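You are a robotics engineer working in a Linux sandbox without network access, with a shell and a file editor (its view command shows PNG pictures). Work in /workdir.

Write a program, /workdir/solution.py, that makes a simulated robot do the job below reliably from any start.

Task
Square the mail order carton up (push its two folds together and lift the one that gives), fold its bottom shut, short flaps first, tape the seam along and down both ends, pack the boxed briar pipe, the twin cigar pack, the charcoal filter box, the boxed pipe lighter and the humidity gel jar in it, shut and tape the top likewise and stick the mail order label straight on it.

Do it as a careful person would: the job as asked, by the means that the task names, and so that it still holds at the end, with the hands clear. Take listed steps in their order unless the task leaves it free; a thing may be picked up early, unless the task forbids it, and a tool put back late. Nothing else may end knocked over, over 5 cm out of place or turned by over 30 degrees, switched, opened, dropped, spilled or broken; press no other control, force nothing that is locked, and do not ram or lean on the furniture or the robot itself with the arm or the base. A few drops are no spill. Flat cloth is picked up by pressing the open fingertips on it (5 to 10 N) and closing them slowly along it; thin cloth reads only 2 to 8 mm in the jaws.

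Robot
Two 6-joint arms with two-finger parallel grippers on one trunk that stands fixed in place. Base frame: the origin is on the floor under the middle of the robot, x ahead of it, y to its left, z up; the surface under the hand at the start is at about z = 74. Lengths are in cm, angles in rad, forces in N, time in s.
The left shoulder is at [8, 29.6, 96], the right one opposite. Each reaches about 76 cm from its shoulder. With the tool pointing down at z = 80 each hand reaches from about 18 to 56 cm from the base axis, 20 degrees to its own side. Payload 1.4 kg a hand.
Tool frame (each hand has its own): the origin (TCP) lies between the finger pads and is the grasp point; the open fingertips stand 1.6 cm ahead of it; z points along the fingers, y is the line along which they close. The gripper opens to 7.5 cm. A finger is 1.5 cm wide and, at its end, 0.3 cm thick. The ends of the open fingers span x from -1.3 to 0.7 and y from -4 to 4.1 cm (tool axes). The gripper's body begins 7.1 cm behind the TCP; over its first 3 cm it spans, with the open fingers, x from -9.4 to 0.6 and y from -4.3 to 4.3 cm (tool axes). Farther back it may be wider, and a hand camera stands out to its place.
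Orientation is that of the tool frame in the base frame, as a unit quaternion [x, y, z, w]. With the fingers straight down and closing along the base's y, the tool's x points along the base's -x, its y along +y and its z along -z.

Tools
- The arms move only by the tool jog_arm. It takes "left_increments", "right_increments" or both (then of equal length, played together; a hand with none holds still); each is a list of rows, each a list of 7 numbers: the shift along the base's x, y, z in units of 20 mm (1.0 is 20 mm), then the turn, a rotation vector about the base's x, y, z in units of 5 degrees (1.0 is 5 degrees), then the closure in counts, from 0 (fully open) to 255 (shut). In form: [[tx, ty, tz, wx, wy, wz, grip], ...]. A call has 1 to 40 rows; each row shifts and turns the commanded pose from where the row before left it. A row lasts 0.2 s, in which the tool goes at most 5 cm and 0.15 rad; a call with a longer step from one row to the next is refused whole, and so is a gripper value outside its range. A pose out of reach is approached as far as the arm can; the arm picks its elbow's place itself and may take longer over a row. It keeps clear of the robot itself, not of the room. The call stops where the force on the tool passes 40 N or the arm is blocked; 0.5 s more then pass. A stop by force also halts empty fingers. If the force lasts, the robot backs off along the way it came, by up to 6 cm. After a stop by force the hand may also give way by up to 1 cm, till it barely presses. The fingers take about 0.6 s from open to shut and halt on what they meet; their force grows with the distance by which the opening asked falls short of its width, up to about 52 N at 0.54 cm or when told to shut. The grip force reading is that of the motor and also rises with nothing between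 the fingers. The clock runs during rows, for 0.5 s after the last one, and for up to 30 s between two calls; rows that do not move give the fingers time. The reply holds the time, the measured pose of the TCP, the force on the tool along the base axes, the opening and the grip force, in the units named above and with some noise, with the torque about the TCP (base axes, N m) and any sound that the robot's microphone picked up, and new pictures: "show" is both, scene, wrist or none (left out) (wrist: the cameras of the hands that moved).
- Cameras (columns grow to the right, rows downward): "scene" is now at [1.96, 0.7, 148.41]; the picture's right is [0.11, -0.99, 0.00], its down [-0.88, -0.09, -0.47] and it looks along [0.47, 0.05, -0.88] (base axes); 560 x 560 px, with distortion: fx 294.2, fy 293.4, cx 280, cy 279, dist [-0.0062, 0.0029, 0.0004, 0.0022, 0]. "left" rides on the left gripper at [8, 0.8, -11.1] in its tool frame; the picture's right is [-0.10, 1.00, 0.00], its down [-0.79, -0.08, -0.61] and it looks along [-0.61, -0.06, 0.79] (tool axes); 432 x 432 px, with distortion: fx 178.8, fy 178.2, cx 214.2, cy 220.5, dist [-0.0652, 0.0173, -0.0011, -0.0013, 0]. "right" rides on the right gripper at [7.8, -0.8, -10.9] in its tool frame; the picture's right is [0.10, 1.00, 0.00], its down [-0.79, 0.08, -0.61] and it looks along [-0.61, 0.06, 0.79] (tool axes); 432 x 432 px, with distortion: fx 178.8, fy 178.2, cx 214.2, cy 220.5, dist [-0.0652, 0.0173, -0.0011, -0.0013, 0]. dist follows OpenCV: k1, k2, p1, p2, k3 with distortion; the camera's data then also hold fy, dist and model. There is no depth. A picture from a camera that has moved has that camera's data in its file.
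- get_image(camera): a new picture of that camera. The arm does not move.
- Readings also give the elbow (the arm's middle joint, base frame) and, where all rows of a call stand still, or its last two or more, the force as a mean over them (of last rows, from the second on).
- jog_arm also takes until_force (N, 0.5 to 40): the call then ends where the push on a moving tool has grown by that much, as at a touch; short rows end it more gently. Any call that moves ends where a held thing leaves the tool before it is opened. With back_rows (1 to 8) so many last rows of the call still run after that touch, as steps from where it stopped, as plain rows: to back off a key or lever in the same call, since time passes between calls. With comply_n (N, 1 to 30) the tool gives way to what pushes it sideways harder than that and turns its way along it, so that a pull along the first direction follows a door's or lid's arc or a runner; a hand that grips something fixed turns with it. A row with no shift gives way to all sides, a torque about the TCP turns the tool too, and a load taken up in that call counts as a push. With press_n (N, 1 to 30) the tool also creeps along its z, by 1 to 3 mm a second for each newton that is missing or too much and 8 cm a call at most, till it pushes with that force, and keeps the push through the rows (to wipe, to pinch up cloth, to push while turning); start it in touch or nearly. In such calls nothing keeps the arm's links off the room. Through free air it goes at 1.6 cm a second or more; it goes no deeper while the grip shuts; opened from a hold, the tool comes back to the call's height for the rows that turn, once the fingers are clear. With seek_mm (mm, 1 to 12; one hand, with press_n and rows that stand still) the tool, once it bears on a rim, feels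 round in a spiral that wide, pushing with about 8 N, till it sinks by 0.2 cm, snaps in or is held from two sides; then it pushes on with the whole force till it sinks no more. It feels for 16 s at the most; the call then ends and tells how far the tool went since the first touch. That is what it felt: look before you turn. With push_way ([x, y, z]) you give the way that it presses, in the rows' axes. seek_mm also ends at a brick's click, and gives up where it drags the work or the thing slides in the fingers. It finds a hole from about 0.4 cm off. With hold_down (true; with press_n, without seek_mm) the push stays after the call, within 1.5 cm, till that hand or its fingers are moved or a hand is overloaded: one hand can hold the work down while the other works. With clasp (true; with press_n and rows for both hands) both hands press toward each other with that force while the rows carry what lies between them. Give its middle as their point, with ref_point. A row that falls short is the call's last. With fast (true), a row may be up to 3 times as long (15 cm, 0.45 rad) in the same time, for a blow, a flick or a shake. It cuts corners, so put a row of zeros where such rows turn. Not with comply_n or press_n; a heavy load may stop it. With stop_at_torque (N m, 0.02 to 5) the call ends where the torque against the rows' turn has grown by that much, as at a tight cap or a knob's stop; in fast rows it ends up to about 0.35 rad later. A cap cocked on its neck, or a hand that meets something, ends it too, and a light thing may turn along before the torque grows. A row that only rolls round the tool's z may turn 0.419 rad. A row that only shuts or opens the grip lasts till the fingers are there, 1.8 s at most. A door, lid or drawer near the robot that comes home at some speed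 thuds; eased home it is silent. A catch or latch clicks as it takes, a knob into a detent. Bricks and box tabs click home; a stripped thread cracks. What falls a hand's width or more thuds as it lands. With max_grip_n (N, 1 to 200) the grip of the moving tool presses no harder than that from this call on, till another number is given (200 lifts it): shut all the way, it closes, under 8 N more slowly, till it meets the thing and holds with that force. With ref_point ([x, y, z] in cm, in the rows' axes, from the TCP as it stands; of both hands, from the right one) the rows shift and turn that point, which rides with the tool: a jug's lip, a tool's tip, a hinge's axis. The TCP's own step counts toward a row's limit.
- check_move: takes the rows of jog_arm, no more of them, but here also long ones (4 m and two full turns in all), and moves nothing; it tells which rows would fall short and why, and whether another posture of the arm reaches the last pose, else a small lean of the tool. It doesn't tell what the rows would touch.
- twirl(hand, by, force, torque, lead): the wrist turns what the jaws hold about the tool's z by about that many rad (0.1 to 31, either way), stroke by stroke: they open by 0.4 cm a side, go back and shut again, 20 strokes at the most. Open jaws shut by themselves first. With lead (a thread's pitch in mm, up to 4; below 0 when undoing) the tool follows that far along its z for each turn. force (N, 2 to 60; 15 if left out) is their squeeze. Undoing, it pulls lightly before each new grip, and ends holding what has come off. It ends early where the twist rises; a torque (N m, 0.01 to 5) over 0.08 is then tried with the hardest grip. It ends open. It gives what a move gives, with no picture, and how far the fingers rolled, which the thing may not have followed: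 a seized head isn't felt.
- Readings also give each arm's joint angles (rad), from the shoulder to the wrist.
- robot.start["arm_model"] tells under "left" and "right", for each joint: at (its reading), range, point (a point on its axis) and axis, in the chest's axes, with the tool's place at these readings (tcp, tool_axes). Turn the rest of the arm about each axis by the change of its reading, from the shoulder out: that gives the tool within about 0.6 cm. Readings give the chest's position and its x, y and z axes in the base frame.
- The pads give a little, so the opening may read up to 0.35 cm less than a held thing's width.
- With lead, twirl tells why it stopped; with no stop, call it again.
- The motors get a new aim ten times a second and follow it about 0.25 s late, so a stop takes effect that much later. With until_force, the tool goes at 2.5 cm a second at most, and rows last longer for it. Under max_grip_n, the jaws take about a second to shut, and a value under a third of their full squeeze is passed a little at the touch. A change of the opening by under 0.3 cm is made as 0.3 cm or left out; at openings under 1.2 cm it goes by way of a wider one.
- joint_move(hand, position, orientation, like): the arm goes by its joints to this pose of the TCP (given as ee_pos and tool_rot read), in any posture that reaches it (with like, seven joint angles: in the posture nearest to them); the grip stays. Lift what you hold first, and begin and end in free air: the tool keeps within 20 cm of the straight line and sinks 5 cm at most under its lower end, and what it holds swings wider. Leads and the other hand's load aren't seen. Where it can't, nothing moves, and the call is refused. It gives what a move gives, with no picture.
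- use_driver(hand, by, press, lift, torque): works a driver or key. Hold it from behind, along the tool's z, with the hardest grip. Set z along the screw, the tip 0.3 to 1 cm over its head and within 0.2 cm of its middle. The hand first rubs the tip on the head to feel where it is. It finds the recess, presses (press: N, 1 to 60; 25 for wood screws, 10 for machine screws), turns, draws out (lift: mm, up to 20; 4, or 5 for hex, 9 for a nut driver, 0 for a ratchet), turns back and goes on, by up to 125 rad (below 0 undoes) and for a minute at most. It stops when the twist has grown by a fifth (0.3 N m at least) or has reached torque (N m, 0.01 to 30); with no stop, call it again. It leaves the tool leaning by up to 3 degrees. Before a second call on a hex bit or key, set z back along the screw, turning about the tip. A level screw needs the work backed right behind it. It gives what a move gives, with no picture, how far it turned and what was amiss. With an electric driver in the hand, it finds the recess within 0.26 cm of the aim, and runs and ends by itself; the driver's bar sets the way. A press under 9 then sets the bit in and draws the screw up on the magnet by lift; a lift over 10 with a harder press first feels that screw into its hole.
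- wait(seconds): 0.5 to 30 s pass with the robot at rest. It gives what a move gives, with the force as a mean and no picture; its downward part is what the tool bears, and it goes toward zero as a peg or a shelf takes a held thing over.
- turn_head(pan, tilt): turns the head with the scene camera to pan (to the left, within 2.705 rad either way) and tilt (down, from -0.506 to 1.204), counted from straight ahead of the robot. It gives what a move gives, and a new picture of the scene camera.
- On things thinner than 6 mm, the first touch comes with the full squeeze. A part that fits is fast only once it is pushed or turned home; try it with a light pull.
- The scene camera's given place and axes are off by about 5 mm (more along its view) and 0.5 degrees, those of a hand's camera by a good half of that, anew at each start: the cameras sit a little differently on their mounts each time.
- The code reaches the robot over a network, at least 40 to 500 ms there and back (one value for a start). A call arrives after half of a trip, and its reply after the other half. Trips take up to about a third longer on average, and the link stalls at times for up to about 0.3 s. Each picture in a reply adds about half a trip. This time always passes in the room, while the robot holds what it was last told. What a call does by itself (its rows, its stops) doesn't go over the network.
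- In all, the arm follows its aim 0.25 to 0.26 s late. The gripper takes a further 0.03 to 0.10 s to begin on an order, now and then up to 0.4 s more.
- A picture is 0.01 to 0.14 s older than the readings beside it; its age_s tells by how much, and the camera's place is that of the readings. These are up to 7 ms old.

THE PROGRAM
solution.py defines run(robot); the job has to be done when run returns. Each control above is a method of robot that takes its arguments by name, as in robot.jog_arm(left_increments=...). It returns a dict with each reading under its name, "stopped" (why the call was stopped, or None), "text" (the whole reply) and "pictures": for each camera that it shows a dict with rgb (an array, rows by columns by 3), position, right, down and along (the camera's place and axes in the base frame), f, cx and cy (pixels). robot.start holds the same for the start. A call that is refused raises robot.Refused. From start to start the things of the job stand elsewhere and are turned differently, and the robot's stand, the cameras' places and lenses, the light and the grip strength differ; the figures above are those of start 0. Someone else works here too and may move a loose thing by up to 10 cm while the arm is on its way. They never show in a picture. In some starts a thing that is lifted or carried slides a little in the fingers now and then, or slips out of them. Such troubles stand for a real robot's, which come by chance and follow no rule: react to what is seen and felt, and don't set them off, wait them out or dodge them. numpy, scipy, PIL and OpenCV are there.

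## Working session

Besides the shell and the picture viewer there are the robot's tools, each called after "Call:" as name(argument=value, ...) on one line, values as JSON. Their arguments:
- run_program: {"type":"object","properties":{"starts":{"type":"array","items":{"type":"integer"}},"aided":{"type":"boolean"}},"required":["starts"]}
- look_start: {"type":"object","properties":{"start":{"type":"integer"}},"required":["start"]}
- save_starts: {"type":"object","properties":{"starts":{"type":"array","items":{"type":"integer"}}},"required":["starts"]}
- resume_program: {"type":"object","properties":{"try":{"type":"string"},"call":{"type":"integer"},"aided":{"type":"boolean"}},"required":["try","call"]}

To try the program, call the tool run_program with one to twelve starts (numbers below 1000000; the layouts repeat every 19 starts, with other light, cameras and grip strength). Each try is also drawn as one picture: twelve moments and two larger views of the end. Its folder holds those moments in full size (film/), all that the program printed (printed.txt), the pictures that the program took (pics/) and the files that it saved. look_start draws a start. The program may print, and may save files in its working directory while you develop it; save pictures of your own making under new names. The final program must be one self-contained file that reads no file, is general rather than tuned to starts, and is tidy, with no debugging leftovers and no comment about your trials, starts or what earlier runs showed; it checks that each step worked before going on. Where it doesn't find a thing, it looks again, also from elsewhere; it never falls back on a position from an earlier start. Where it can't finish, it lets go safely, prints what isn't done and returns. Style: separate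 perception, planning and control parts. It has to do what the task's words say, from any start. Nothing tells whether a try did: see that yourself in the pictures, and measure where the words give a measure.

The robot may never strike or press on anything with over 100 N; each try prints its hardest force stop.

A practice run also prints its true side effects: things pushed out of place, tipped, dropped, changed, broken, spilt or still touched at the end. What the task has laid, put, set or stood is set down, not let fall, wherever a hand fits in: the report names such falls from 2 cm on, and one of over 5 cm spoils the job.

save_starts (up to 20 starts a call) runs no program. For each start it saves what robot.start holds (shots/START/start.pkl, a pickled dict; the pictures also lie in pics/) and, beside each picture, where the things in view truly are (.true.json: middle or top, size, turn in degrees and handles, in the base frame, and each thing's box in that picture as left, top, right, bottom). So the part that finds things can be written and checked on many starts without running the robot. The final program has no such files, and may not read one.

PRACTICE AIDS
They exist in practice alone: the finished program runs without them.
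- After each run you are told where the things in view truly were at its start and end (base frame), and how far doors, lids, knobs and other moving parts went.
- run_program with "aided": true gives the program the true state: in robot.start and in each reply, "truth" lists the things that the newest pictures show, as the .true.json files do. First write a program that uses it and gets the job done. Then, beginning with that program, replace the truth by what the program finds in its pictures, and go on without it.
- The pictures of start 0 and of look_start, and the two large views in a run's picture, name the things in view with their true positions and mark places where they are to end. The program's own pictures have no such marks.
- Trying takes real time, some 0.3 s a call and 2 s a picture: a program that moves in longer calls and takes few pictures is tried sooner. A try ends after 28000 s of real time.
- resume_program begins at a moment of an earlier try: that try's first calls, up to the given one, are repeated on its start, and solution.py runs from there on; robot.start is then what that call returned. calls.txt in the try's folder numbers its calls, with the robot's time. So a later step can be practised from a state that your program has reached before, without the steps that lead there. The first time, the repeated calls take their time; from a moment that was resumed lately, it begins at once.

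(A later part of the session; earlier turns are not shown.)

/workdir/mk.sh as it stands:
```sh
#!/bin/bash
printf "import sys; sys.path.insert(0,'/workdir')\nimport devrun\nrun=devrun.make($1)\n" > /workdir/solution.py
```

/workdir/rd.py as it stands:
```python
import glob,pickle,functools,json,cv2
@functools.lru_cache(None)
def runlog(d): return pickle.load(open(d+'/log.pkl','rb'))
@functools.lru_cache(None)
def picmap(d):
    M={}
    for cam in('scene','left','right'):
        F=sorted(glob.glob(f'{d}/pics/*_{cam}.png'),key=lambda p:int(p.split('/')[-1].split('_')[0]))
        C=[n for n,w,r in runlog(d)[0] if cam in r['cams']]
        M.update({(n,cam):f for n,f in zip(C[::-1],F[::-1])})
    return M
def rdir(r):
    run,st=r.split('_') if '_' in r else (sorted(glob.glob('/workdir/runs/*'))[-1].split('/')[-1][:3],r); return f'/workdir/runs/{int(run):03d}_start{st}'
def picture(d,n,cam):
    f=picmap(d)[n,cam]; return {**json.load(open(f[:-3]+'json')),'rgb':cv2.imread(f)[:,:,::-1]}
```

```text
truly, at the end (base frame, cm): mail order carton middle [48.7, -1.3, 79.2], turned -24.0 degrees; boxed briar pipe middle [47.5, -13.8, 76.6], turned -23.0 degrees; mail order carton inside top [45.2, -9.2, 74.8], turned -24.0 degrees; twin cigar pack middle [51.7, -7.9, 76.0], turned -24.0 degrees; charcoal filter box middle [47.6, -7.1, 79.0], turned -24.0 degrees; boxed pipe lighter middle [45.2, -12.6, 79.8], turned -24.0 degrees; humidity gel jar middle [54.0, -9.9, 79.3], turned 84.0 degrees; mail order label middle [46.3, -5.7, 84.6], turned -113.0 degrees
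truly, parts that move: mail order carton front bottom flap turns from 90 (shut) to 0 (open) degrees: 0 at the start, -0.8 to 90.3 on the way, 90 at the end; mail order carton left bottom flap turns from 90 (shut) to 0 (open) degrees: 0 at the start, 0 to 132.1 on the way, 89.7 at the end; mail order carton left wall turns from 90 (shut) to 0 (open) degrees: 2 at the start, 2 to 111.2 on the way, 89 at the end; mail order carton back bottom flap turns from 90 (shut) to 0 (open) degrees: 0 at the start, -5.5 to 90.3 on the way, 90 at the end; mail order carton left top flap turns from 90 (shut) to 0 (open) degrees: 0 at the start, -1.4 to 117.3 on the way, 90 at the end; mail order carton back wall turns from 90 (shut) to 0 (open) degrees: 178 at the start, 68.8 to 178 on the way, 91 at the end; mail order carton front top flap turns from 90 (shut) to 0 (open) degrees: 0 at the start, -4.2 to 90.3 on the way, 90.2 at the end; mail order carton back top flap turns from 90 (shut) to 0 (open) degrees: 0 at the start, -1 to 90.3 on the way, 90.2 at the end
The carton is packed, taped and labelled.

start 213: the program ran to its end; ended at 990 s after 460 calls; force stops 0; side effects: none; picture: runs/087_start213/film.png
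truly, at the start (base frame, cm): mail order carton middle [36.9, -7.0, 74.2], turned -103.0 degrees; boxed briar pipe middle [62.3, 22.0, 75.9], turned -152.0 degrees; mail order carton inside top [32.6, -6.0, 82.8], turned -103.0 degrees; twin cigar pack middle [48.9, 15.9, 75.3], turned -107.0 degrees; charcoal filter box middle [63.4, 7.5, 75.7], turned -89.0 degrees; boxed pipe lighter middle [50.1, 30.6, 75.4], turned 0.0 degrees; humidity gel jar middle [39.5, 21.4, 75.9], turned 48.0 degrees; mail order label middle [45.2, -46.4, 81.5], turned -103.0 degrees; mail order carton front bottom flap middle [27.8, -4.9, 74.2], turned to 0.0 degrees (shut 90.0, open 0.0); mail order carton back bottom flap middle [23.9, -21.4, 75.2], turned to 0.0 degrees (shut 90.0, open 0.0); mail order carton back wall middle [33.1, -23.6, 75.2], turned to 178.0 degrees (shut 90.0, open 0.0); mail order carton left bottom flap middle [29.1, -1.1, 74.9], turned to 0.0 degrees (shut 90.0, open 0.0); mail order carton left wall middle [37.8, -3.1, 74.9], turned to 2.0 degrees (shut 90.0, open 0.0); mail order carton front top flap middle [46.1, -9.1, 74.2], turned to 0.0 degrees (shut 90.0, open 0.0); mail order carton back top flap middle [42.2, -25.7, 75.2], turned to 0.0 degrees (shut 90.0, open 0.0); mail order carton left top flap middle [46.6, -5.1, 74.9], turned to 0.0 degrees (shut 90.0, open 0.0)
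truly, at the end (base frame, cm): mail order carton middle [46.0, -8.6, 79.2], turned -44.0 degrees; boxed briar pipe middle [40.0, -19.4, 76.6], turned 135.0 degrees; mail order carton inside top [40.0, -14.8, 74.8], turned -44.0 degrees; twin cigar pack middle [44.6, -15.4, 76.0], turned 135.0 degrees; charcoal filter box middle [42.7, -13.7, 79.0], turned -45.0 degrees; boxed pipe lighter middle [39.1, -18.2, 79.8], turned -45.0 degrees; humidity gel jar middle [47.7, -18.5, 79.3], turned 12.0 degrees; mail order label middle [42.9, -11.9, 84.6], turned -133.0 degrees; red tape gun middle [27.3, -56.4, 76.9], turned 1.0 degrees; label feeder middle [47.8, -47.0, 77.7], turned -103.0 degrees; mail order carton back top flap middle [37.2, -18.1, 84.3], turned to 90.2 degrees (shut 90.0, open 0.0); mail order carton back wall middle [34.2, -21.2, 79.2], turned to 91.1 degrees (shut 90.0, open 0.0)
truly, parts that move: mail order carton front bottom flap turns from 90 (shut) to 0 (open) degrees: 0 at the start, -6.7 to 90.3 on the way, 90 at the end; mail order carton back bottom flap turns from 90 (shut) to 0 (open) degrees: 0 at the start, -7.1 to 90.3 on the way, 90 at the end; mail order carton back wall turns from 90 (shut) to 0 (open) degrees: 178 at the start, 70.1 to 178 on the way, 91.1 at the end; mail order carton left bottom flap turns from 90 (shut) to 0 (open) degrees: 0 at the start, 0 to 135.9 on the way, 89.7 at the end; mail order carton left wall turns from 90 (shut) to 0 (open) degrees: 2 at the start, 2 to 109.9 on the way, 88.9 at the end; mail order carton front top flap turns from 90 (shut) to 0 (open) degrees: 0 at the start, -3.5 to 90.3 on the way, 90.2 at the end; mail order carton back top flap turns from 90 (shut) to 0 (open) degrees: 0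 at the start, -4.1 to 90.3 on the way, 90.2 at the end; mail order carton left top flap turns from 90 (shut) to 0 (open) degrees: 0 at the start, -1.4 to 113.8 on the way, 90 at the end
The carton is packed, taped and labelled.

start 214: the program ran to its end; ended at 1308 s after 588 calls; force stops 0; side effects: none; picture: runs/087_start214/film.png
truly, at the start (base frame, cm): mail order carton middle [45.3, -7.8, 74.2], turned -57.0 degrees; boxed briar pipe middle [66.0, 13.5, 75.9], turned 26.0 degrees; mail order carton inside top [41.6, -10.2, 82.8], turned -57.0 degrees; twin cigar pack middle [51.7, 20.7, 75.3], turned -76.0 degrees; charcoal filter box middle [44.1, 13.9, 75.7], turned -75.0 degrees; boxed pipe lighter middle [60.3, 28.6, 75.4], turned -11.0 degrees; humidity gel jar middle [33.8, 15.0, 75.9], turned 126.0 degrees; mail order label middle [74.2, -41.8, 81.5], turned -95.0 degrees; mail order carton left bottom flap middle [35.6, -9.4, 74.9], turned to 0.0 degrees (shut 90.0, open 0.0); mail order carton front bottom flap middle [37.5, -12.9, 74.2], turned to 0.0 degrees (shut 90.0, open 0.0); mail order carton left wall middle [43.1, -4.4, 74.9], turned to 2.0 degrees (shut 90.0, open 0.0); mail order carton back bottom flap middle [46.8, -27.1, 75.2], turned to 0.0 degrees (shut 90.0, open 0.0); mail order carton left top flap middle [50.6, 0.5, 74.9], turned to 0.0 degrees (shut 90.0, open 0.0); mail order carton front top flap middle [53.2, -2.6, 74.2], turned to 0.0 degrees (shut 90.0, open 0.0); mail order carton back wall middle [54.7, -22.0, 75.2], turned to 178.0 degrees (shut 90.0, open 0.0); mail order carton back top flap middle [62.5, -16.8, 75.2], turned to 0.0 degrees (shut 90.0, open 0.0)
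truly, at the end (base frame, cm): mail order carton middle [50.7, 0.1, 79.2], turned -29.0 degrees; boxed briar pipe middle [48.1, -11.7, 76.6], turned -29.0 degrees; twin cigar pack middle [51.3, -6.8, 76.0], turned -29.0 degrees; charcoal filter box middle [48.8, -5.6, 79.0], turned -29.0 degrees; boxed pipe lighter middle [46.6, -11.1, 79.8], turned -30.0 degrees; humidity gel jar middle [55.0, -8.9, 79.3], turned 146.0 degrees; mail order label middle [47.8, -4.5, 84.6], turned -119.0 degrees
truly, parts that move: mail order carton left bottom flap turns from 90 (shut) to 0 (open) degrees: 0 at the start, 0 to 127.4 on the way, 89.7 at the end; mail order carton front bottom flap turns from 90 (shut) to 0 (open) degrees: 0 at the start, -0.2 to 90.3 on the way, 90 at the end; mail order carton left wall turns from 90 (shut) to 0 (open) degrees: 2 at the start, 2 to 110.6 on the way, 89.3 at the end; mail order carton back bottom flap turns from 90 (shut) to 0 (open) degrees: 0 at the start, -5.7 to 90.2 on the way, 90 at the end; mail order carton left top flap turns from 90 (shut) to 0 (open) degrees: 0 at the start, -1.5 to 116.7 on the way, 89.9 at the end; mail order carton front top flap turns from 90 (shut) to 0 (open) degrees: 0 at the start, -7.1 to 90 on the way, 90 at the end; mail order carton back wall turns from 90 (shut) to 0 (open) degrees: 178 at the start, 69.4 to 178 on the way, 90.7 at the end; mail order carton back top flap turns from 90 (shut) to 0 (open) degrees: 0 at the start, -0.3 to 90.3 on the way, 90.1 at the end
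Trouble: a flap did not fold.
Trouble: the top is not taped from end to end.
The carton is packed, taped and labelled.

start 215: the program ran to its end; ended at 1279 s after 563 calls; force stops 1, the hardest at 40 N; side effects: none; picture: runs/087_start215/film.png
truly, at the start (base frame, cm): mail order carton middle [47.5, -6.1, 74.2], turned -66.0 degrees; boxed briar pipe middle [71.6, 19.8, 75.9], turned 85.0 degrees; mail order carton inside top [43.4, -7.9, 82.8], turned -66.0 degrees; twin cigar pack middle [68.7, -0.6, 75.3], turned 82.0 degrees; charcoal filter box middle [52.1, 18.3, 75.7], turned -137.0 degrees; boxed pipe lighter middle [41.7, 35.7, 75.4], turned 104.0 degrees; humidity gel jar middle [51.3, 30.2, 75.9], turned -9.0 degrees; mail order label middle [66.1, -38.1, 81.5], turned -120.0 degrees; mail order carton left bottom flap middle [37.6, -6.0, 74.9], turned to 0.0 degrees (shut 90.0, open 0.0); mail order carton front bottom flap middle [38.9, -9.8, 74.2], turned to 0.0 degrees (shut 90.0, open 0.0); mail order carton left wall middle [45.9, -2.4, 74.9], turned to 2.0 degrees (shut 90.0, open 0.0); mail order carton back bottom flap middle [45.7, -25.4, 75.2], turned to 0.0 degrees (shut 90.0, open 0.0); mail order carton back wall middle [54.3, -21.6, 75.2], turned to 178.0 degrees (shut 90.0, open 0.0); mail order carton left top flap middle [54.1, 1.2, 74.9], turned to 0.0 degrees (shut 90.0, open 0.0); mail order carton front top flap middle [56.1, -2.3, 74.2], turned to 0.0 degrees (shut 90.0, open 0.0); mail order carton back top flap middle [62.9, -17.9, 75.2], turned to 0.0 degrees (shut 90.0, open 0.0)
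truly, at the end (base frame, cm): mail order carton middle [52.6, 0.1, 79.2], turned -27.0 degrees; boxed briar pipe middle [50.6, -12.0, 76.6], turned -27.0 degrees; twin cigar pack middle [53.5, -6.8, 76.0], turned 153.0 degrees; charcoal filter box middle [51.0, -5.7, 79.0], turned 153.0 degrees; boxed pipe lighter middle [48.9, -11.1, 79.8], turned 153.0 degrees; humidity gel jar middle [57.2, -8.7, 79.3], turned -26.0 degrees; mail order label middle [49.8, -4.6, 84.5], turned -117.0 degrees
truly, parts that move: mail order carton left bottom flap turns from 90 (shut) to 0 (open) degrees: 0 at the start, 0 to 134.2 on the way, 89.7 at the end; mail order carton front bottom flap turns from 90 (shut) to 0 (open) degrees: 0 at the start, -5.5 to 90.3 on the way, 90 at the end; mail order carton left wall turns from 90 (shut) to 0 (open) degrees: 2 at the start, 2 to 110.5 on the way, 89.5 at the end; mail order carton back bottom flap turns from 90 (shut) to 0 (open) degrees: 0 at the start, -6.7 to 90 on the way, 90 at the end; mail order carton back wall turns from 90 (shut) to 0 (open) degrees: 178 at the start, 69.5 to 178 on the way, 90.5 at the end; mail order carton left top flap turns from 90 (shut) to 0 (open) degrees: 0 at the start, -1.5 to 114 on the way, 89.9 at the end; mail order carton front top flap turns from 90 (shut) to 0 (open) degrees: 0 at the start, -4 to 90.2 on the way, 90.2 at the end; mail order carton back top flap turns from 90 (shut) to 0 (open) degrees: 0 at the start, -3.5 to 90.3 on the way, 90.2 at the end
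Trouble: stopped in row 2 (right hand): the force on the tool passed its limit at 40 N (the readings are from after the stop); the commanded pose is now the measured one.
The carton is packed, taped and labelled.

start 216: the program ran to its end; ended at 1098 s after 519 calls; force stops 0; side effects: none; picture: runs/087_start216/film.png
truly, at the start (base frame, cm): mail order carton middle [43.3, -2.9, 74.2], turned -72.0 degrees; boxed briar pipe middle [60.4, 32.0, 75.9], turned 88.0 degrees; mail order carton inside top [39.1, -4.2, 82.8], turned -72.0 degrees; twin cigar pack middle [49.2, 29.6, 75.3], turned -72.0 degrees; charcoal filter box middle [37.8, 15.9, 75.7], turned -33.0 degrees; boxed pipe lighter middle [60.4, 17.6, 75.4], turned 57.0 degrees; humidity gel jar middle [37.4, 25.6, 75.9], turned 74.0 degrees; mail order label middle [68.4, -33.8, 81.5], turned -103.0 degrees; mail order carton front bottom flap middle [34.4, -5.7, 74.2], turned to 0.0 degrees (shut 90.0, open 0.0); mail order carton left bottom flap middle [33.5, -1.7, 74.9], turned to 0.0 degrees (shut 90.0, open 0.0); mail order carton left wall middle [42.1, 1.0, 74.9], turned to 2.0 degrees (shut 90.0, open 0.0); mail order carton back bottom flap middle [39.5, -21.9, 75.2], turned to 0.0 degrees (shut 90.0, open 0.0); mail order carton back wall middle [48.4, -19.1, 75.2], turned to 178.0 degrees (shut 90.0, open 0.0); mail order carton left top flap middle [50.7, 3.7, 74.9], turned to 0.0 degrees (shut 90.0, open 0.0); mail order carton front top flap middle [52.3, 0.0, 74.2], turned to 0.0 degrees (shut 90.0, open 0.0); mail order carton back top flap middle [57.4, -16.2, 75.2], turned to 0.0 degrees (shut 90.0, open 0.0)
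truly, at the end (base frame, cm): mail order carton middle [52.6, 0.5, 79.2], turned -28.0 degrees; boxed briar pipe middle [49.9, -11.5, 76.6], turned -28.0 degrees; twin cigar pack middle [52.8, -6.4, 76.0], turned 152.0 degrees; charcoal filter box middle [50.8, -5.6, 79.0], turned -28.0 degrees; boxed pipe lighter middle [48.2, -10.8, 79.8], turned 152.0 degrees; humidity gel jar middle [57.4, -8.6, 79.3], turned 131.0 degrees; mail order label middle [49.8, -3.9, 84.5], turned -118.0 degrees
truly, parts that move: mail order carton front bottom flap turns from 90 (shut) to 0 (open) degrees: 0 at the start, 0 to 90.3 on the way, 90 at the end; mail order carton left bottom flap turns from 90 (shut) to 0 (open) degrees: 0 at the start, 0 to 133.9 on the way, 89.7 at the end; mail order carton left wall turns from 90 (shut) to 0 (open) degrees: 2 at the start, 2 to 110.8 on the way, 89.5 at the end; mail order carton back bottom flap turns from 90 (shut) to 0 (open) degrees: 0 at the start, -5.8 to 90.3 on the way, 90 at the end; mail order carton back wall turns from 90 (shut) to 0 (open) degrees: 178 at the start, 69.2 to 178 on the way, 90.5 at the end; mail order carton left top flap turns from 90 (shut) to 0 (open) degrees: 0 at the start, -1.3 to 120.6 on the way, 90 at the end; mail order carton front top flap turns from 90 (shut) to 0 (open) degrees: 0 at the start, -4.2 to 90.3 on the way, 90.2 at the end; mail order carton back top flap turns from 90 (shut) to 0 (open) degrees: 0 at the start, -0.1 to 90.3 on the way, 90.2 at the end
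The carton is packed, taped and labelled.

start 217: the program ran to its end; ended at 1499 s after 568 calls; force stops 0; side effects: none; picture: runs/087_start217/film.png
truly, at the start (base frame, cm): boxed briar pipe middle [67.5, 20.6, 75.9], turned 70.0 degrees; mail order carton inside top [37.9, 0.8, 82.8], turned -102.0 degrees; twin cigar pack middle [57.3, 33.3, 75.3], turned -64.0 degrees; charcoal filter box middle [67.0, -2.5, 75.7], turned -136.0 degrees; boxed pipe lighter middle [43.1, 29.0, 75.4], turned -3.0 degrees; humidity gel jar middle [42.1, 19.1, 75.9], turned 162.0 degrees; mail order label middle [60.5, -36.8, 81.5], turned -101.0 degrees; mail order carton left bottom flap middle [34.3, 5.6, 74.9], turned to 0.0 degrees (shut 90.0, open 0.0); mail order carton left wall middle [43.1, 3.8, 74.9], turned to 2.0 degrees (shut 90.0, open 0.0); mail order carton front bottom flap middle [33.1, 1.8, 74.2], turned to 0.0 degrees (shut 90.0, open 0.0); red tape gun middle [50.4, -54.5, 76.9], turned -3.0 degrees; mail order carton right bottom flap middle [29.1, -18.8, 74.5], turned to -0.0 degrees (shut 90.0, open 0.0); mail order carton right wall middle [37.9, -20.7, 74.5], turned to 2.0 degrees (shut 90.0, open 0.0); mail order carton back bottom flap middle [29.5, -14.8, 75.2], turned to 0.0 degrees (shut 90.0, open 0.0); mail order carton back wall middle [38.7, -16.8, 75.2], turned to 178.0 degrees (shut 90.0, open 0.0); mail order carton left top flap middle [51.9, 1.9, 74.9], turned to 0.0 degrees (shut 90.0, open 0.0)
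truly, at the end (base frame, cm): mail order carton middle [51.8, -1.8, 79.2], turned -28.0 degrees; boxed briar pipe middle [49.2, -14.2, 76.6], turned 151.0 degrees; twin cigar pack middle [52.1, -8.5, 76.0], turned -27.0 degrees; charcoal filter box middle [49.8, -7.6, 79.0], turned -27.0 degrees; boxed pipe lighter middle [47.9, -12.9, 79.8], turned -28.0 degrees; humidity gel jar middle [56.0, -11.0, 79.3], turned 91.0 degrees; mail order label middle [48.9, -6.2, 84.6], turned -119.0 degrees
truly, parts that move: mail order carton left bottom flap turns from 90 (shut) to 0 (open) degrees: 0 at the start, 0 to 131.4 on the way, 89.7 at the end; mail order carton left wall turns from 90 (shut) to 0 (open) degrees: 2 at the start, 2 to 113.1 on the way, 89.7 at the end; mail order carton front bottom flap turns from 90 (shut) to 0 (open) degrees: 0 at the start, 0 to 90.3 on the way, 90 at the end; mail order carton right bottom flap turns from 90 (shut) to 0 (open) degrees: -0 at the start, -0.1 to 151.7 on the way, 89.7 at the end; mail order carton right wall turns from 90 (shut) to 0 (open) degrees: 2 at the start, 2 to 113.1 on the way, 89.7 at the end; mail order carton back bottom flap turns from 90 (shut) to 0 (open) degrees: 0 at the start, -6.8 to 90.3 on the way, 90 at the end; mail order carton back wall turns from 90 (shut) to 0 (open) degrees: 178 at the start, 66.9 to 178 on the way, 90.3 at the end; mail order carton left top flap turns from 90 (shut) to 0 (open) degrees: 0 at the start, -1.3 to 117.2 on the way, 90 at the end
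Trouble: the top is not taped from end to end.
The carton is packed, taped and labelled.

start 218: the program ran to its end; ended at 1148 s after 508 calls; force stops 0; side effects: none; picture: runs/087_start218/film.png
truly, at the start (base frame, cm): mail order carton middle [37.0, 3.4, 74.2], turned -98.0 degrees; boxed briar pipe middle [58.5, 10.3, 75.9], turned -84.0 degrees; mail order carton inside top [32.6, 4.0, 82.8], turned -98.0 degrees; twin cigar pack middle [38.0, 39.1, 75.3], turned -84.0 degrees; charcoal filter box middle [46.7, 32.5, 75.7], turned 101.0 degrees; boxed pipe lighter middle [58.4, 27.5, 75.4], turned 21.0 degrees; humidity gel jar middle [27.9, 29.9, 75.9], turned -30.0 degrees; mail order label middle [48.9, -35.1, 81.5], turned -98.0 degrees; mail order carton back bottom flap middle [25.4, -12.1, 75.2], turned to 0.0 degrees (shut 90.0, open 0.0); mail order carton front bottom flap middle [27.7, 4.7, 74.2], turned to 0.0 degrees (shut 90.0, open 0.0); mail order carton back wall middle [34.7, -13.4, 75.2], turned to 178.0 degrees (shut 90.0, open 0.0); mail order carton left bottom flap middle [28.7, 8.6, 74.9], turned to 0.0 degrees (shut 90.0, open 0.0); mail order carton left wall middle [37.6, 7.4, 74.9], turned to 2.0 degrees (shut 90.0, open 0.0); mail order carton back top flap middle [44.0, -14.7, 75.2], turned to 0.0 degrees (shut 90.0, open 0.0); mail order carton front top flap middle [46.3, 2.1, 74.2], turned to 0.0 degrees (shut 90.0, open 0.0); mail order carton left top flap middle [46.5, 6.2, 74.9], turned to 0.0 degrees (shut 90.0, open 0.0)
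truly, at the end (base frame, cm): mail order carton middle [50.7, -4.0, 79.2], turned -37.0 degrees; boxed briar pipe middle [46.1, -15.4, 76.6], turned -37.0 degrees; mail order carton inside top [45.5, -10.9, 74.8], turned -37.0 degrees; twin cigar pack middle [50.1, -10.6, 76.0], turned 144.0 degrees; charcoal filter box middle [48.0, -9.5, 79.0], turned 142.0 degrees; boxed pipe lighter middle [44.8, -14.6, 79.9], turned -37.0 degrees; humidity gel jar middle [54.0, -13.9, 79.3], turned -1.0 degrees; mail order label middle [48.2, -7.8, 84.5], turned -129.0 degrees; red tape gun middle [31.1, -47.6, 76.9], turned 12.0 degrees
truly, parts that move: mail order carton back bottom flap turns from 90 (shut) to 0 (open) degrees: 0 at the start, -5.9 to 90.3 on the way, 90 at the end; mail order carton front bottom flap turns from 90 (shut) to 0 (open) degrees: 0 at the start, 0 to 90.3 on the way, 90 at the end; mail order carton back wall turns from 90 (shut) to 0 (open) degrees: 178 at the start, 70.4 to 178 on the way, 91.6 at the end; mail order carton left bottom flap turns from 90 (shut) to 0 (open) degrees: 0 at the start, 0 to 136.8 on the way, 89.7 at the end; mail order carton left wall turns from 90 (shut) to 0 (open) degrees: 2 at the start, 2 to 109.6 on the way, 88.4 at the end; mail order carton back top flap turns from 90 (shut) to 0 (open) degrees: 0 at the start, -0.1 to 90.3 on the way, 90.1 at the end; mail order carton front top flap turns from 90 (shut) to 0 (open) degrees: 0 at the start, -3.6 to 89.6 on the way, 89.6 at the end; mail order carton left top flap turns from 90 (shut) to 0 (open) degrees: 0 at the start, -1.5 to 120.4 on the way, 89.9 at the end
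Trouble: the top is not taped from end to end.
The carton is packed, taped and labelled.

start 219: the program ran to its end; ended at 1404 s after 589 calls; force stops 0; side effects: none; picture: runs/087_start219/film.png
truly, at the start (base frame, cm): mail order carton middle [40.7, -4.7, 74.2], turned -95.0 degrees; boxed briar pipe middle [62.9, -18.9, 75.9], turned -102.0 degrees; mail order carton inside top [36.2, -4.3, 82.8], turned -95.0 degrees; twin cigar pack middle [66.2, 7.6, 75.3], turned 164.0 degrees; charcoal filter box middle [57.0, 22.9, 75.7], turned 102.0 degrees; boxed pipe lighter middle [67.3, -3.5, 75.4], turned -131.0 degrees; humidity gel jar middle [65.0, 21.0, 75.9], turned -21.0 degrees; mail order label middle [63.2, -53.0, 81.5], turned -111.0 degrees; mail order carton back bottom flap middle [29.8, -20.8, 75.2], turned to 0.0 degrees (shut 90.0, open 0.0); mail order carton back wall middle [39.2, -21.6, 75.2], turned to 178.0 degrees (shut 90.0, open 0.0); mail order carton front bottom flap middle [31.3, -3.9, 74.2], turned to 0.0 degrees (shut 90.0, open 0.0); mail order carton left bottom flap middle [32.1, 0.1, 74.9], turned to 0.0 degrees (shut 90.0, open 0.0); mail order carton back top flap middle [48.5, -22.5, 75.2], turned to 0.0 degrees (shut 90.0, open 0.0); mail order carton left wall middle [41.0, -0.7, 74.9], turned to 2.0 degrees (shut 90.0, open 0.0); mail order carton front top flap middle [50.0, -5.5, 74.2], turned to 0.0 degrees (shut 90.0, open 0.0); mail order carton left top flap middle [50.0, -1.5, 74.9], turned to 0.0 degrees (shut 90.0, open 0.0)
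truly, at the end (base frame, cm): mail order carton middle [50.6, -2.7, 79.2], turned -32.0 degrees; boxed briar pipe middle [47.2, -15.0, 76.6], turned -34.0 degrees; mail order carton inside top [46.0, -10.1, 74.8], turned -32.0 degrees; twin cigar pack middle [51.0, -9.8, 76.0], turned 146.0 degrees; charcoal filter box middle [48.5, -8.5, 79.0], turned 149.0 degrees; boxed pipe lighter middle [45.3, -13.7, 79.8], turned 147.0 degrees; humidity gel jar middle [54.0, -12.4, 79.3], turned 11.0 degrees; mail order label middle [47.4, -6.9, 84.6], turned -121.0 degrees; red tape gun middle [40.1, -54.9, 76.9], turned -2.0 degrees
truly, parts that move: mail order carton back bottom flap turns from 90 (shut) to 0 (open) degrees: 0 at the start, -5.2 to 90 on the way, 90 at the end; mail order carton back wall turns from 90 (shut) to 0 (open) degrees: 178 at the start, 70.1 to 178 on the way, 90.7 at the end; mail order carton front bottom flap turns from 90 (shut) to 0 (open) degrees: 0 at the start, -0.8 to 90.3 on the way, 90 at the end; mail order carton left bottom flap turns from 90 (shut) to 0 (open) degrees: 0 at the start, 0 to 130 on the way, 89.7 at the end; mail order carton back top flap turns from 90 (shut) to 0 (open) degrees: 0 at the start, -1.7 to 90.3 on the way, 90.1 at the end; mail order carton left wall turns from 90 (shut) to 0 (open) degrees: 2 at the start, 2 to 109.9 on the way, 89.3 at the end; mail order carton front top flap turns from 90 (shut) to 0 (open) degrees: 0 at the start, -3.5 to 90.1 on the way, 90.1 at the end; mail order carton left top flap turns from 90 (shut) to 0 (open) degrees: 0 at the start, -1.3 to 118.1 on the way, 89.9 at the end
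The carton is packed, taped and labelled.

start 220: the program ran to its end; ended at 1206 s after 484 calls; force stops 0; side effects: none; picture: runs/087_start220/film.png
truly, at the start (base frame, cm): mail order carton middle [31.1, 4.1, 74.2], turned -59.0 degrees; boxed briar pipe middle [51.5, 30.1, 75.9], turned 31.0 degrees; mail order carton inside top [27.3, 1.8, 82.8], turned -59.0 degrees; twin cigar pack middle [46.7, 47.7, 75.3], turned 126.0 degrees; charcoal filter box middle [54.7, 14.5, 75.7], turned -146.0 degrees; boxed pipe lighter middle [25.2, 37.6, 75.4], turned 78.0 degrees; humidity gel jar middle [27.8, 26.1, 75.9], turned -18.0 degrees; mail order label middle [60.1, -30.4, 81.5], turned -112.0 degrees; mail order carton front bottom flap middle [23.0, -0.7, 74.2], turned to 0.0 degrees (shut 90.0, open 0.0); mail order carton left bottom flap middle [21.3, 3.0, 74.9], turned to 0.0 degrees (shut 90.0, open 0.0); mail order carton left wall middle [29.1, 7.6, 74.9], turned to 2.0 degrees (shut 90.0, open 0.0); mail order carton back bottom flap middle [31.7, -15.3, 75.2], turned to 0.0 degrees (shut 90.0, open 0.0); mail order carton back wall middle [39.8, -10.5, 75.2], turned to 178.0 degrees (shut 90.0, open 0.0); mail order carton front top flap middle [39.2, 8.9, 74.2], turned to 0.0 degrees (shut 90.0, open 0.0); mail order carton left top flap middle [36.8, 12.2, 74.9], turned to 0.0 degrees (shut 90.0, open 0.0); mail order carton back top flap middle [47.8, -5.7, 75.2], turned to 0.0 degrees (shut 90.0, open 0.0)
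truly, at the end (base frame, cm): mail order carton middle [49.5, -0.3, 79.2], turned -34.0 degrees; boxed briar pipe middle [45.9, -12.0, 76.6], turned -34.0 degrees; mail order carton inside top [44.7, -7.6, 74.8], turned -34.0 degrees; twin cigar pack middle [49.2, -7.1, 76.0], turned 147.0 degrees; charcoal filter box middle [47.1, -5.9, 79.0], turned 147.0 degrees; boxed pipe lighter middle [44.4, -10.9, 79.8], turned -34.0 degrees; humidity gel jar middle [53.3, -9.9, 79.3], turned -98.0 degrees; mail order label middle [46.1, -4.4, 84.6], turned -124.0 degrees; red tape gun middle [39.4, -48.2, 76.9], turned -4.0 degrees
truly, parts that move: mail order carton front bottom flap turns from 90 (shut) to 0 (open) degrees: 0 at the start, -0.1 to 90.3 on the way, 90 at the end; mail order carton left bottom flap turns from 90 (shut) to 0 (open) degrees: 0 at the start, 0 to 138.9 on the way, 89.7 at the end; mail order carton left wall turns from 90 (shut) to 0 (open) degrees: 2 at the start, 2 to 111.5 on the way, 88.4 at the end; mail order carton back bottom flap turns from 90 (shut) to 0 (open) degrees: 0 at the start, -6.3 to 90.3 on the way, 90 at the end; mail order carton back wall turns from 90 (shut) to 0 (open) degrees: 178 at the start, 68.5 to 178 on the way, 91.6 at the end; mail order carton front top flap turns from 90 (shut) to 0 (open) degrees: 0 at the start, -2.6 to 90.3 on the way, 90.2 at the end; mail order carton left top flap turns from 90 (shut) to 0 (open) degrees: 0 at the start, -1.3 to 118.7 on the way, 90 at the end; mail order carton back top flap turns from 90 (shut) to 0 (open) degrees: 0 at the start, -0.7 to 90.3 on the way, 90.2 at the end
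The carton is packed, taped and labelled.
```

```bash
cd /workdir && cp -r src src_087 && cp solution.py solution_087.py && ls runs | tail -14 && ls runs/087_start211 && ls runs/087_start211/pics | wc -l && head -c 1500 runs/087_start211/calls.txt && cat rp.py
```

```text
086_start48
086_start52
087_start209
087_start210
087_start211
087_start212
087_start213
087_start214
087_start215
087_start216
087_start217
087_start218
087_start219
087_start220
calls.txt
film
film.png
pics
printed.txt
solution.py
284
1 3.3 s jog_arm
2 4.6 s turn_head
3 4.9 s get_image
4 6.2 s get_image
5 11.0 s jog_arm
6 11.2 s get_image
7 11.5 s get_image
8 15.5 s jog_arm
9 15.8 s get_image
10 16.1 s get_image
11 19.7 s jog_arm
12 19.9 s get_image
13 20.2 s get_image
14 25.6 s jog_arm
15 25.8 s get_image
16 26.1 s get_image
17 31.6 s jog_arm
18 31.8 s get_image
19 35.4 s get_image
20 70.2 s jog_arm
21 70.4 s get_image
22 70.7 s get_image
23 72.6 s jog_arm
24 73.5 s jog_arm
25 76.6 s jog_arm
26 78.2 s jog_arm
27 82.5 s jog_arm
28 84.2 s jog_arm
29 85.2 s jog_arm
30 86.3 s jog_arm
31 87.6 s jog_arm
32 90.4 s jog_arm
33 92.1 s jog_arm
34 97.3 s jog_arm
35 97.5 s get_image
36 104.1 s jog_arm
37 104.4 s get_image
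38 104.7 s get_image
39 110.0 s jog_arm
40 110.2 s get_image
41 116.0 s jog_arm
42 116.2 s get_image
43 116.5 s get_image
44 118.4 s jog_arm
45 119.3 s jog_arm
46 122.4 s jog_arm
47 124.0 s jog_arm
48 132.9 s jog_arm
49 134.5 s jog_arm
50 136.2 s jog_arm
51 137.3 s jog_arm
52 138.5 s jog_arm
53 139.8 s jog_arm
54 142.2 s jog_arm
55 143.9 s jog_arm
56 148.6 s jog_arm
57 148.8 s get_image
58 155.5 s jog_arm
59 155.7 s get_image
60 156.1 s get_image
61 158.1 s jog_arm
62 159.0 s jog_arm
63 162.1 s jog_arm
64 163.7 s jog_arm
65 171.2 s jog_arm
66 173.0 s jog_arm
67 173.9 s jog_arm
68 175.1 s jog_arm
69 176.4 s jog_arm
70 178.3 s jog_arm
71 180.1 s jog_arm
72 183.8 s jog_arm
73 184.1 s get_image
74 191.8 s jog_arm
75 192.0 s get_image
76 192.3 s get_image
77 194.2 s jog_arm
78 195.2 s jog_arm
79 198.3 s j"""replay of perception states"""
import lib,sys
from lib import *
from rd import *
def states(r): return runlog(rdir(r))[1]
def replay(r,call):
    d=rdir(r); n,kind,nv,a,st=[s for s in runlog(d)[1] if s[0]==call][0]; D=pickle.loads(st); H=D.pop('hands')
    for h,x in H.items(): x.arm.shift=x.arm.shoulder-Arm(h).shoulder
    job=Job.__new__(Job); job.__dict__.update(D); b=job.body=Body.__new__(Body); b.hands,b.left,b.right=H,H[LEFT],H[RIGHT]
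    L={k:x for k,w,x in runlog(d)[0]}; cams=[(k,L[k]['cams'][0]) for k in range(n-nv+1,n+1)]
    class R:
        def get_image(s,camera): return {'pictures':{camera:picture(d,[k for k,c in cams if c==camera][0],camera)}}
    b.robot=R(); return job,job.look(*[c for k,c in cams[1:]]),a,tru(L[cams[0][0]])
```

View /workdir/runs/087_start211/film.png

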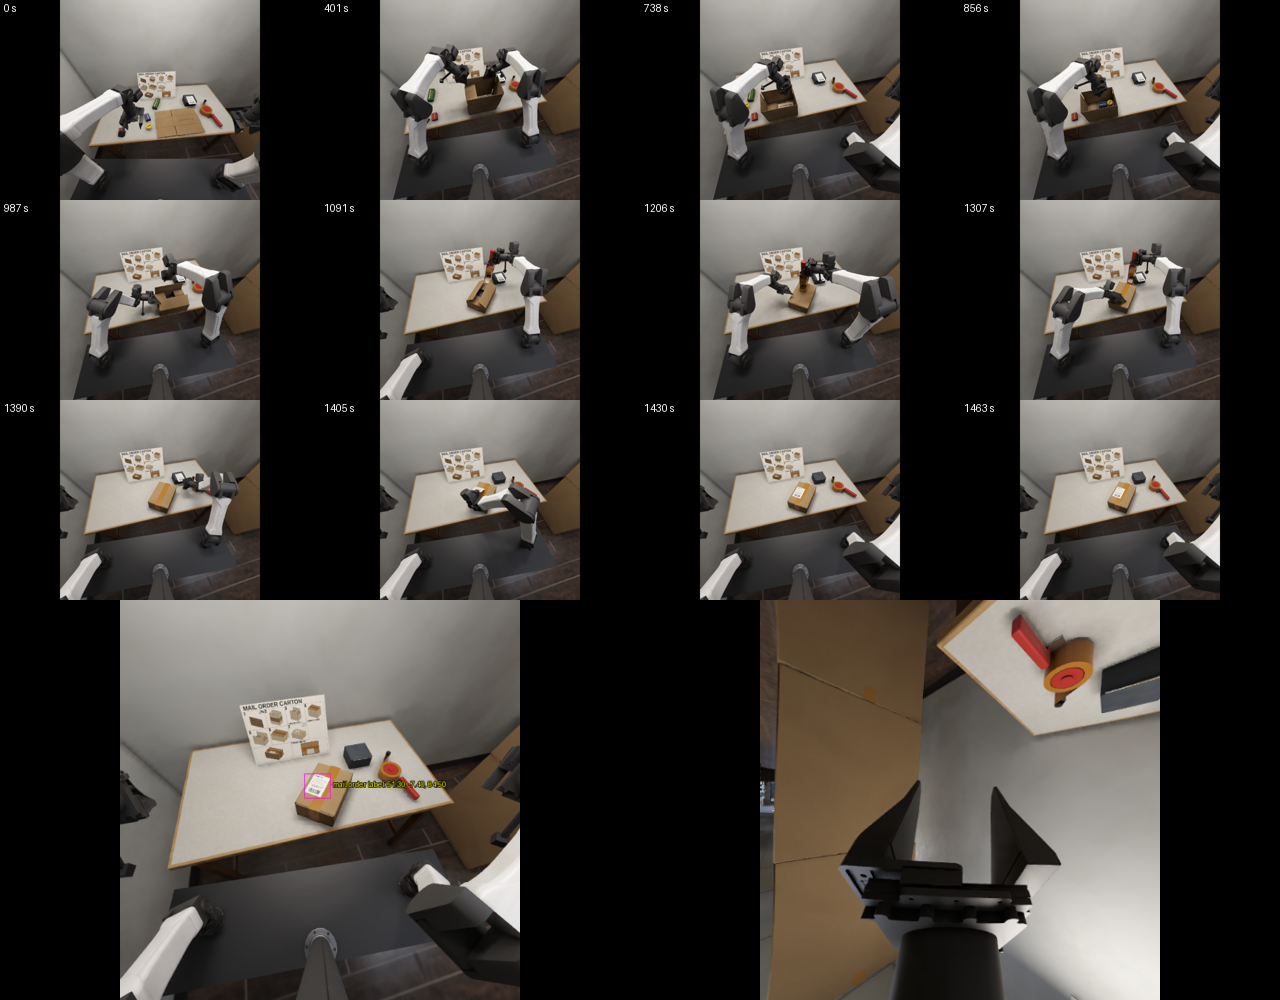

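```bash
cd /workdir && for k in 209 211 215; do echo "== $k"; tail -32 runs/087_start$k/calls.txt | awk '{printf "%s %s %s; ", $1,$2,substr($4,1,5)} END{print ""}'; done; grep -n joint_move runs/087_start*/calls.txt; ./mk.sh "last=14,show=()"
```

```text
== 209
467 1101.0 jog_a; 468 1103.0 jog_a; 469 1105.1 jog_a; 470 1111.3 jog_a; 471 1111.6 get_i; 472 1112.3 get_i; 473 1112.7 get_i; 474 1120.3 jog_a; 475 1120.5 get_i; 476 1120.9 get_i; 477 1123.0 jog_a; 478 1124.0 jog_a; 479 1126.2 jog_a; 480 1130.1 jog_a; 481 1130.4 get_i; 482 1130.8 get_i; 483 1131.2 get_i; 484 1136.3 jog_a; 485 1136.5 get_i; 486 1139.8 jog_a; 487 1140.8 jog_a; 488 1142.8 jog_a; 489 1144.8 jog_a; 490 1145.9 jog_a; 491 1147.5 jog_a; 492 1148.6 jog_a; 493 1150.0 jog_a; 494 1155.3 jog_a; 495 1160.5 jog_a; 496 1160.8 get_i; 497 1161.4 get_i; 498 1161.8 get_i; 
== 211
589 1407.9 jog_a; 590 1408.8 jog_a; 591 1410.7 jog_a; 592 1412.7 jog_a; 593 1413.8 jog_a; 594 1415.9 jog_a; 595 1416.8 jog_a; 596 1418.4 jog_a; 597 1420.3 jog_a; 598 1422.0 jog_a; 599 1426.8 jog_a; 600 1427.7 joint; 601 1428.6 joint; 602 1428.8 get_i; 603 1429.5 get_i; 604 1429.8 get_i; 605 1430.3 get_i; 606 1436.1 jog_a; 607 1436.3 get_i; 608 1436.7 get_i; 609 1439.0 jog_a; 610 1439.9 jog_a; 611 1442.1 jog_a; 612 1444.2 jog_a; 613 1448.0 jog_a; 614 1449.9 jog_a; 615 1450.8 jog_a; 616 1452.0 jog_a; 617 1453.4 jog_a; 618 1455.5 jog_a; 619 1457.7 jog_a; 620 1462.4 jog_a; 
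== 215
532 1224.9 jog_a; 533 1225.9 jog_a; 534 1227.8 jog_a; 535 1229.7 jog_a; 536 1230.8 jog_a; 537 1232.9 jog_a; 538 1233.8 jog_a; 539 1235.4 jog_a; 540 1237.3 jog_a; 541 1239.0 jog_a; 542 1243.5 jog_a; 543 1244.4 joint; 544 1245.3 joint; 545 1245.5 get_i; 546 1246.1 get_i; 547 1246.4 get_i; 548 1246.8 get_i; 549 1252.4 jog_a; 550 1252.6 get_i; 551 1252.9 get_i; 552 1255.2 jog_a; 553 1256.1 jog_a; 554 1258.2 jog_a; 555 1260.1 jog_a; 556 1265.4 jog_a; 557 1267.3 jog_a; 558 1268.2 jog_a; 559 1269.3 jog_a; 560 1270.7 jog_a; 561 1272.6 jog_a; 562 1274.7 jog_a; 563 1279.2 jog_a; 
runs/087_start209/calls.txt:269:269 661.4 s joint_move
runs/087_start209/calls.txt:271:271 670.8 s joint_move
runs/087_start210/calls.txt:92:92 236.0 s joint_move
runs/087_start210/calls.txt:93:93 237.1 s joint_move
runs/087_start210/calls.txt:145:145 387.2 s joint_move
runs/087_start210/calls.txt:147:147 395.1 s joint_move
runs/087_start211/calls.txt:127:127 333.9 s joint_move
runs/087_start211/calls.txt:129:129 340.8 s joint_move
runs/087_start211/calls.txt:278:278 698.2 s joint_move
runs/087_start211/calls.txt:280:280 705.1 s joint_move
runs/087_start211/calls.txt:432:432 1006.2 s joint_move
runs/087_start211/calls.txt:600:600 1427.7 s joint_move
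runs/087_start211/calls.txt:601:601 1428.6 s joint_move
runs/087_start212/calls.txt:211:211 609.5 s joint_move
runs/087_start212/calls.txt:213:213 616.4 s joint_move
runs/087_start213/calls.txt:103:103 255.6 s joint_move
runs/087_start213/calls.txt:105:105 263.3 s joint_move
runs/087_start214/calls.txt:300:300 698.3 s joint_move
runs/087_start214/calls.txt:302:302 703.8 s joint_move
runs/087_start215/calls.txt:315:315 765.6 s joint_move
runs/087_start215/calls.txt:317:317 772.2 s joint_move
runs/087_start215/calls.txt:543:543 1244.4 s joint_move
runs/087_start215/calls.txt:544:544 1245.3 s joint_move
runs/087_start217/calls.txt:278:278 775.2 s joint_move
runs/087_start217/calls.txt:280:280 782.0 s joint_move
runs/087_start218/calls.txt:89:89 230.9 s joint_move
runs/087_start218/calls.txt:91:91 238.6 s joint_move
runs/087_start218/calls.txt:232:232 557.6 s joint_move
runs/087_start218/calls.txt:234:234 563.4 s joint_move
runs/087_start218/calls.txt:435:435 983.7 s joint_move
```

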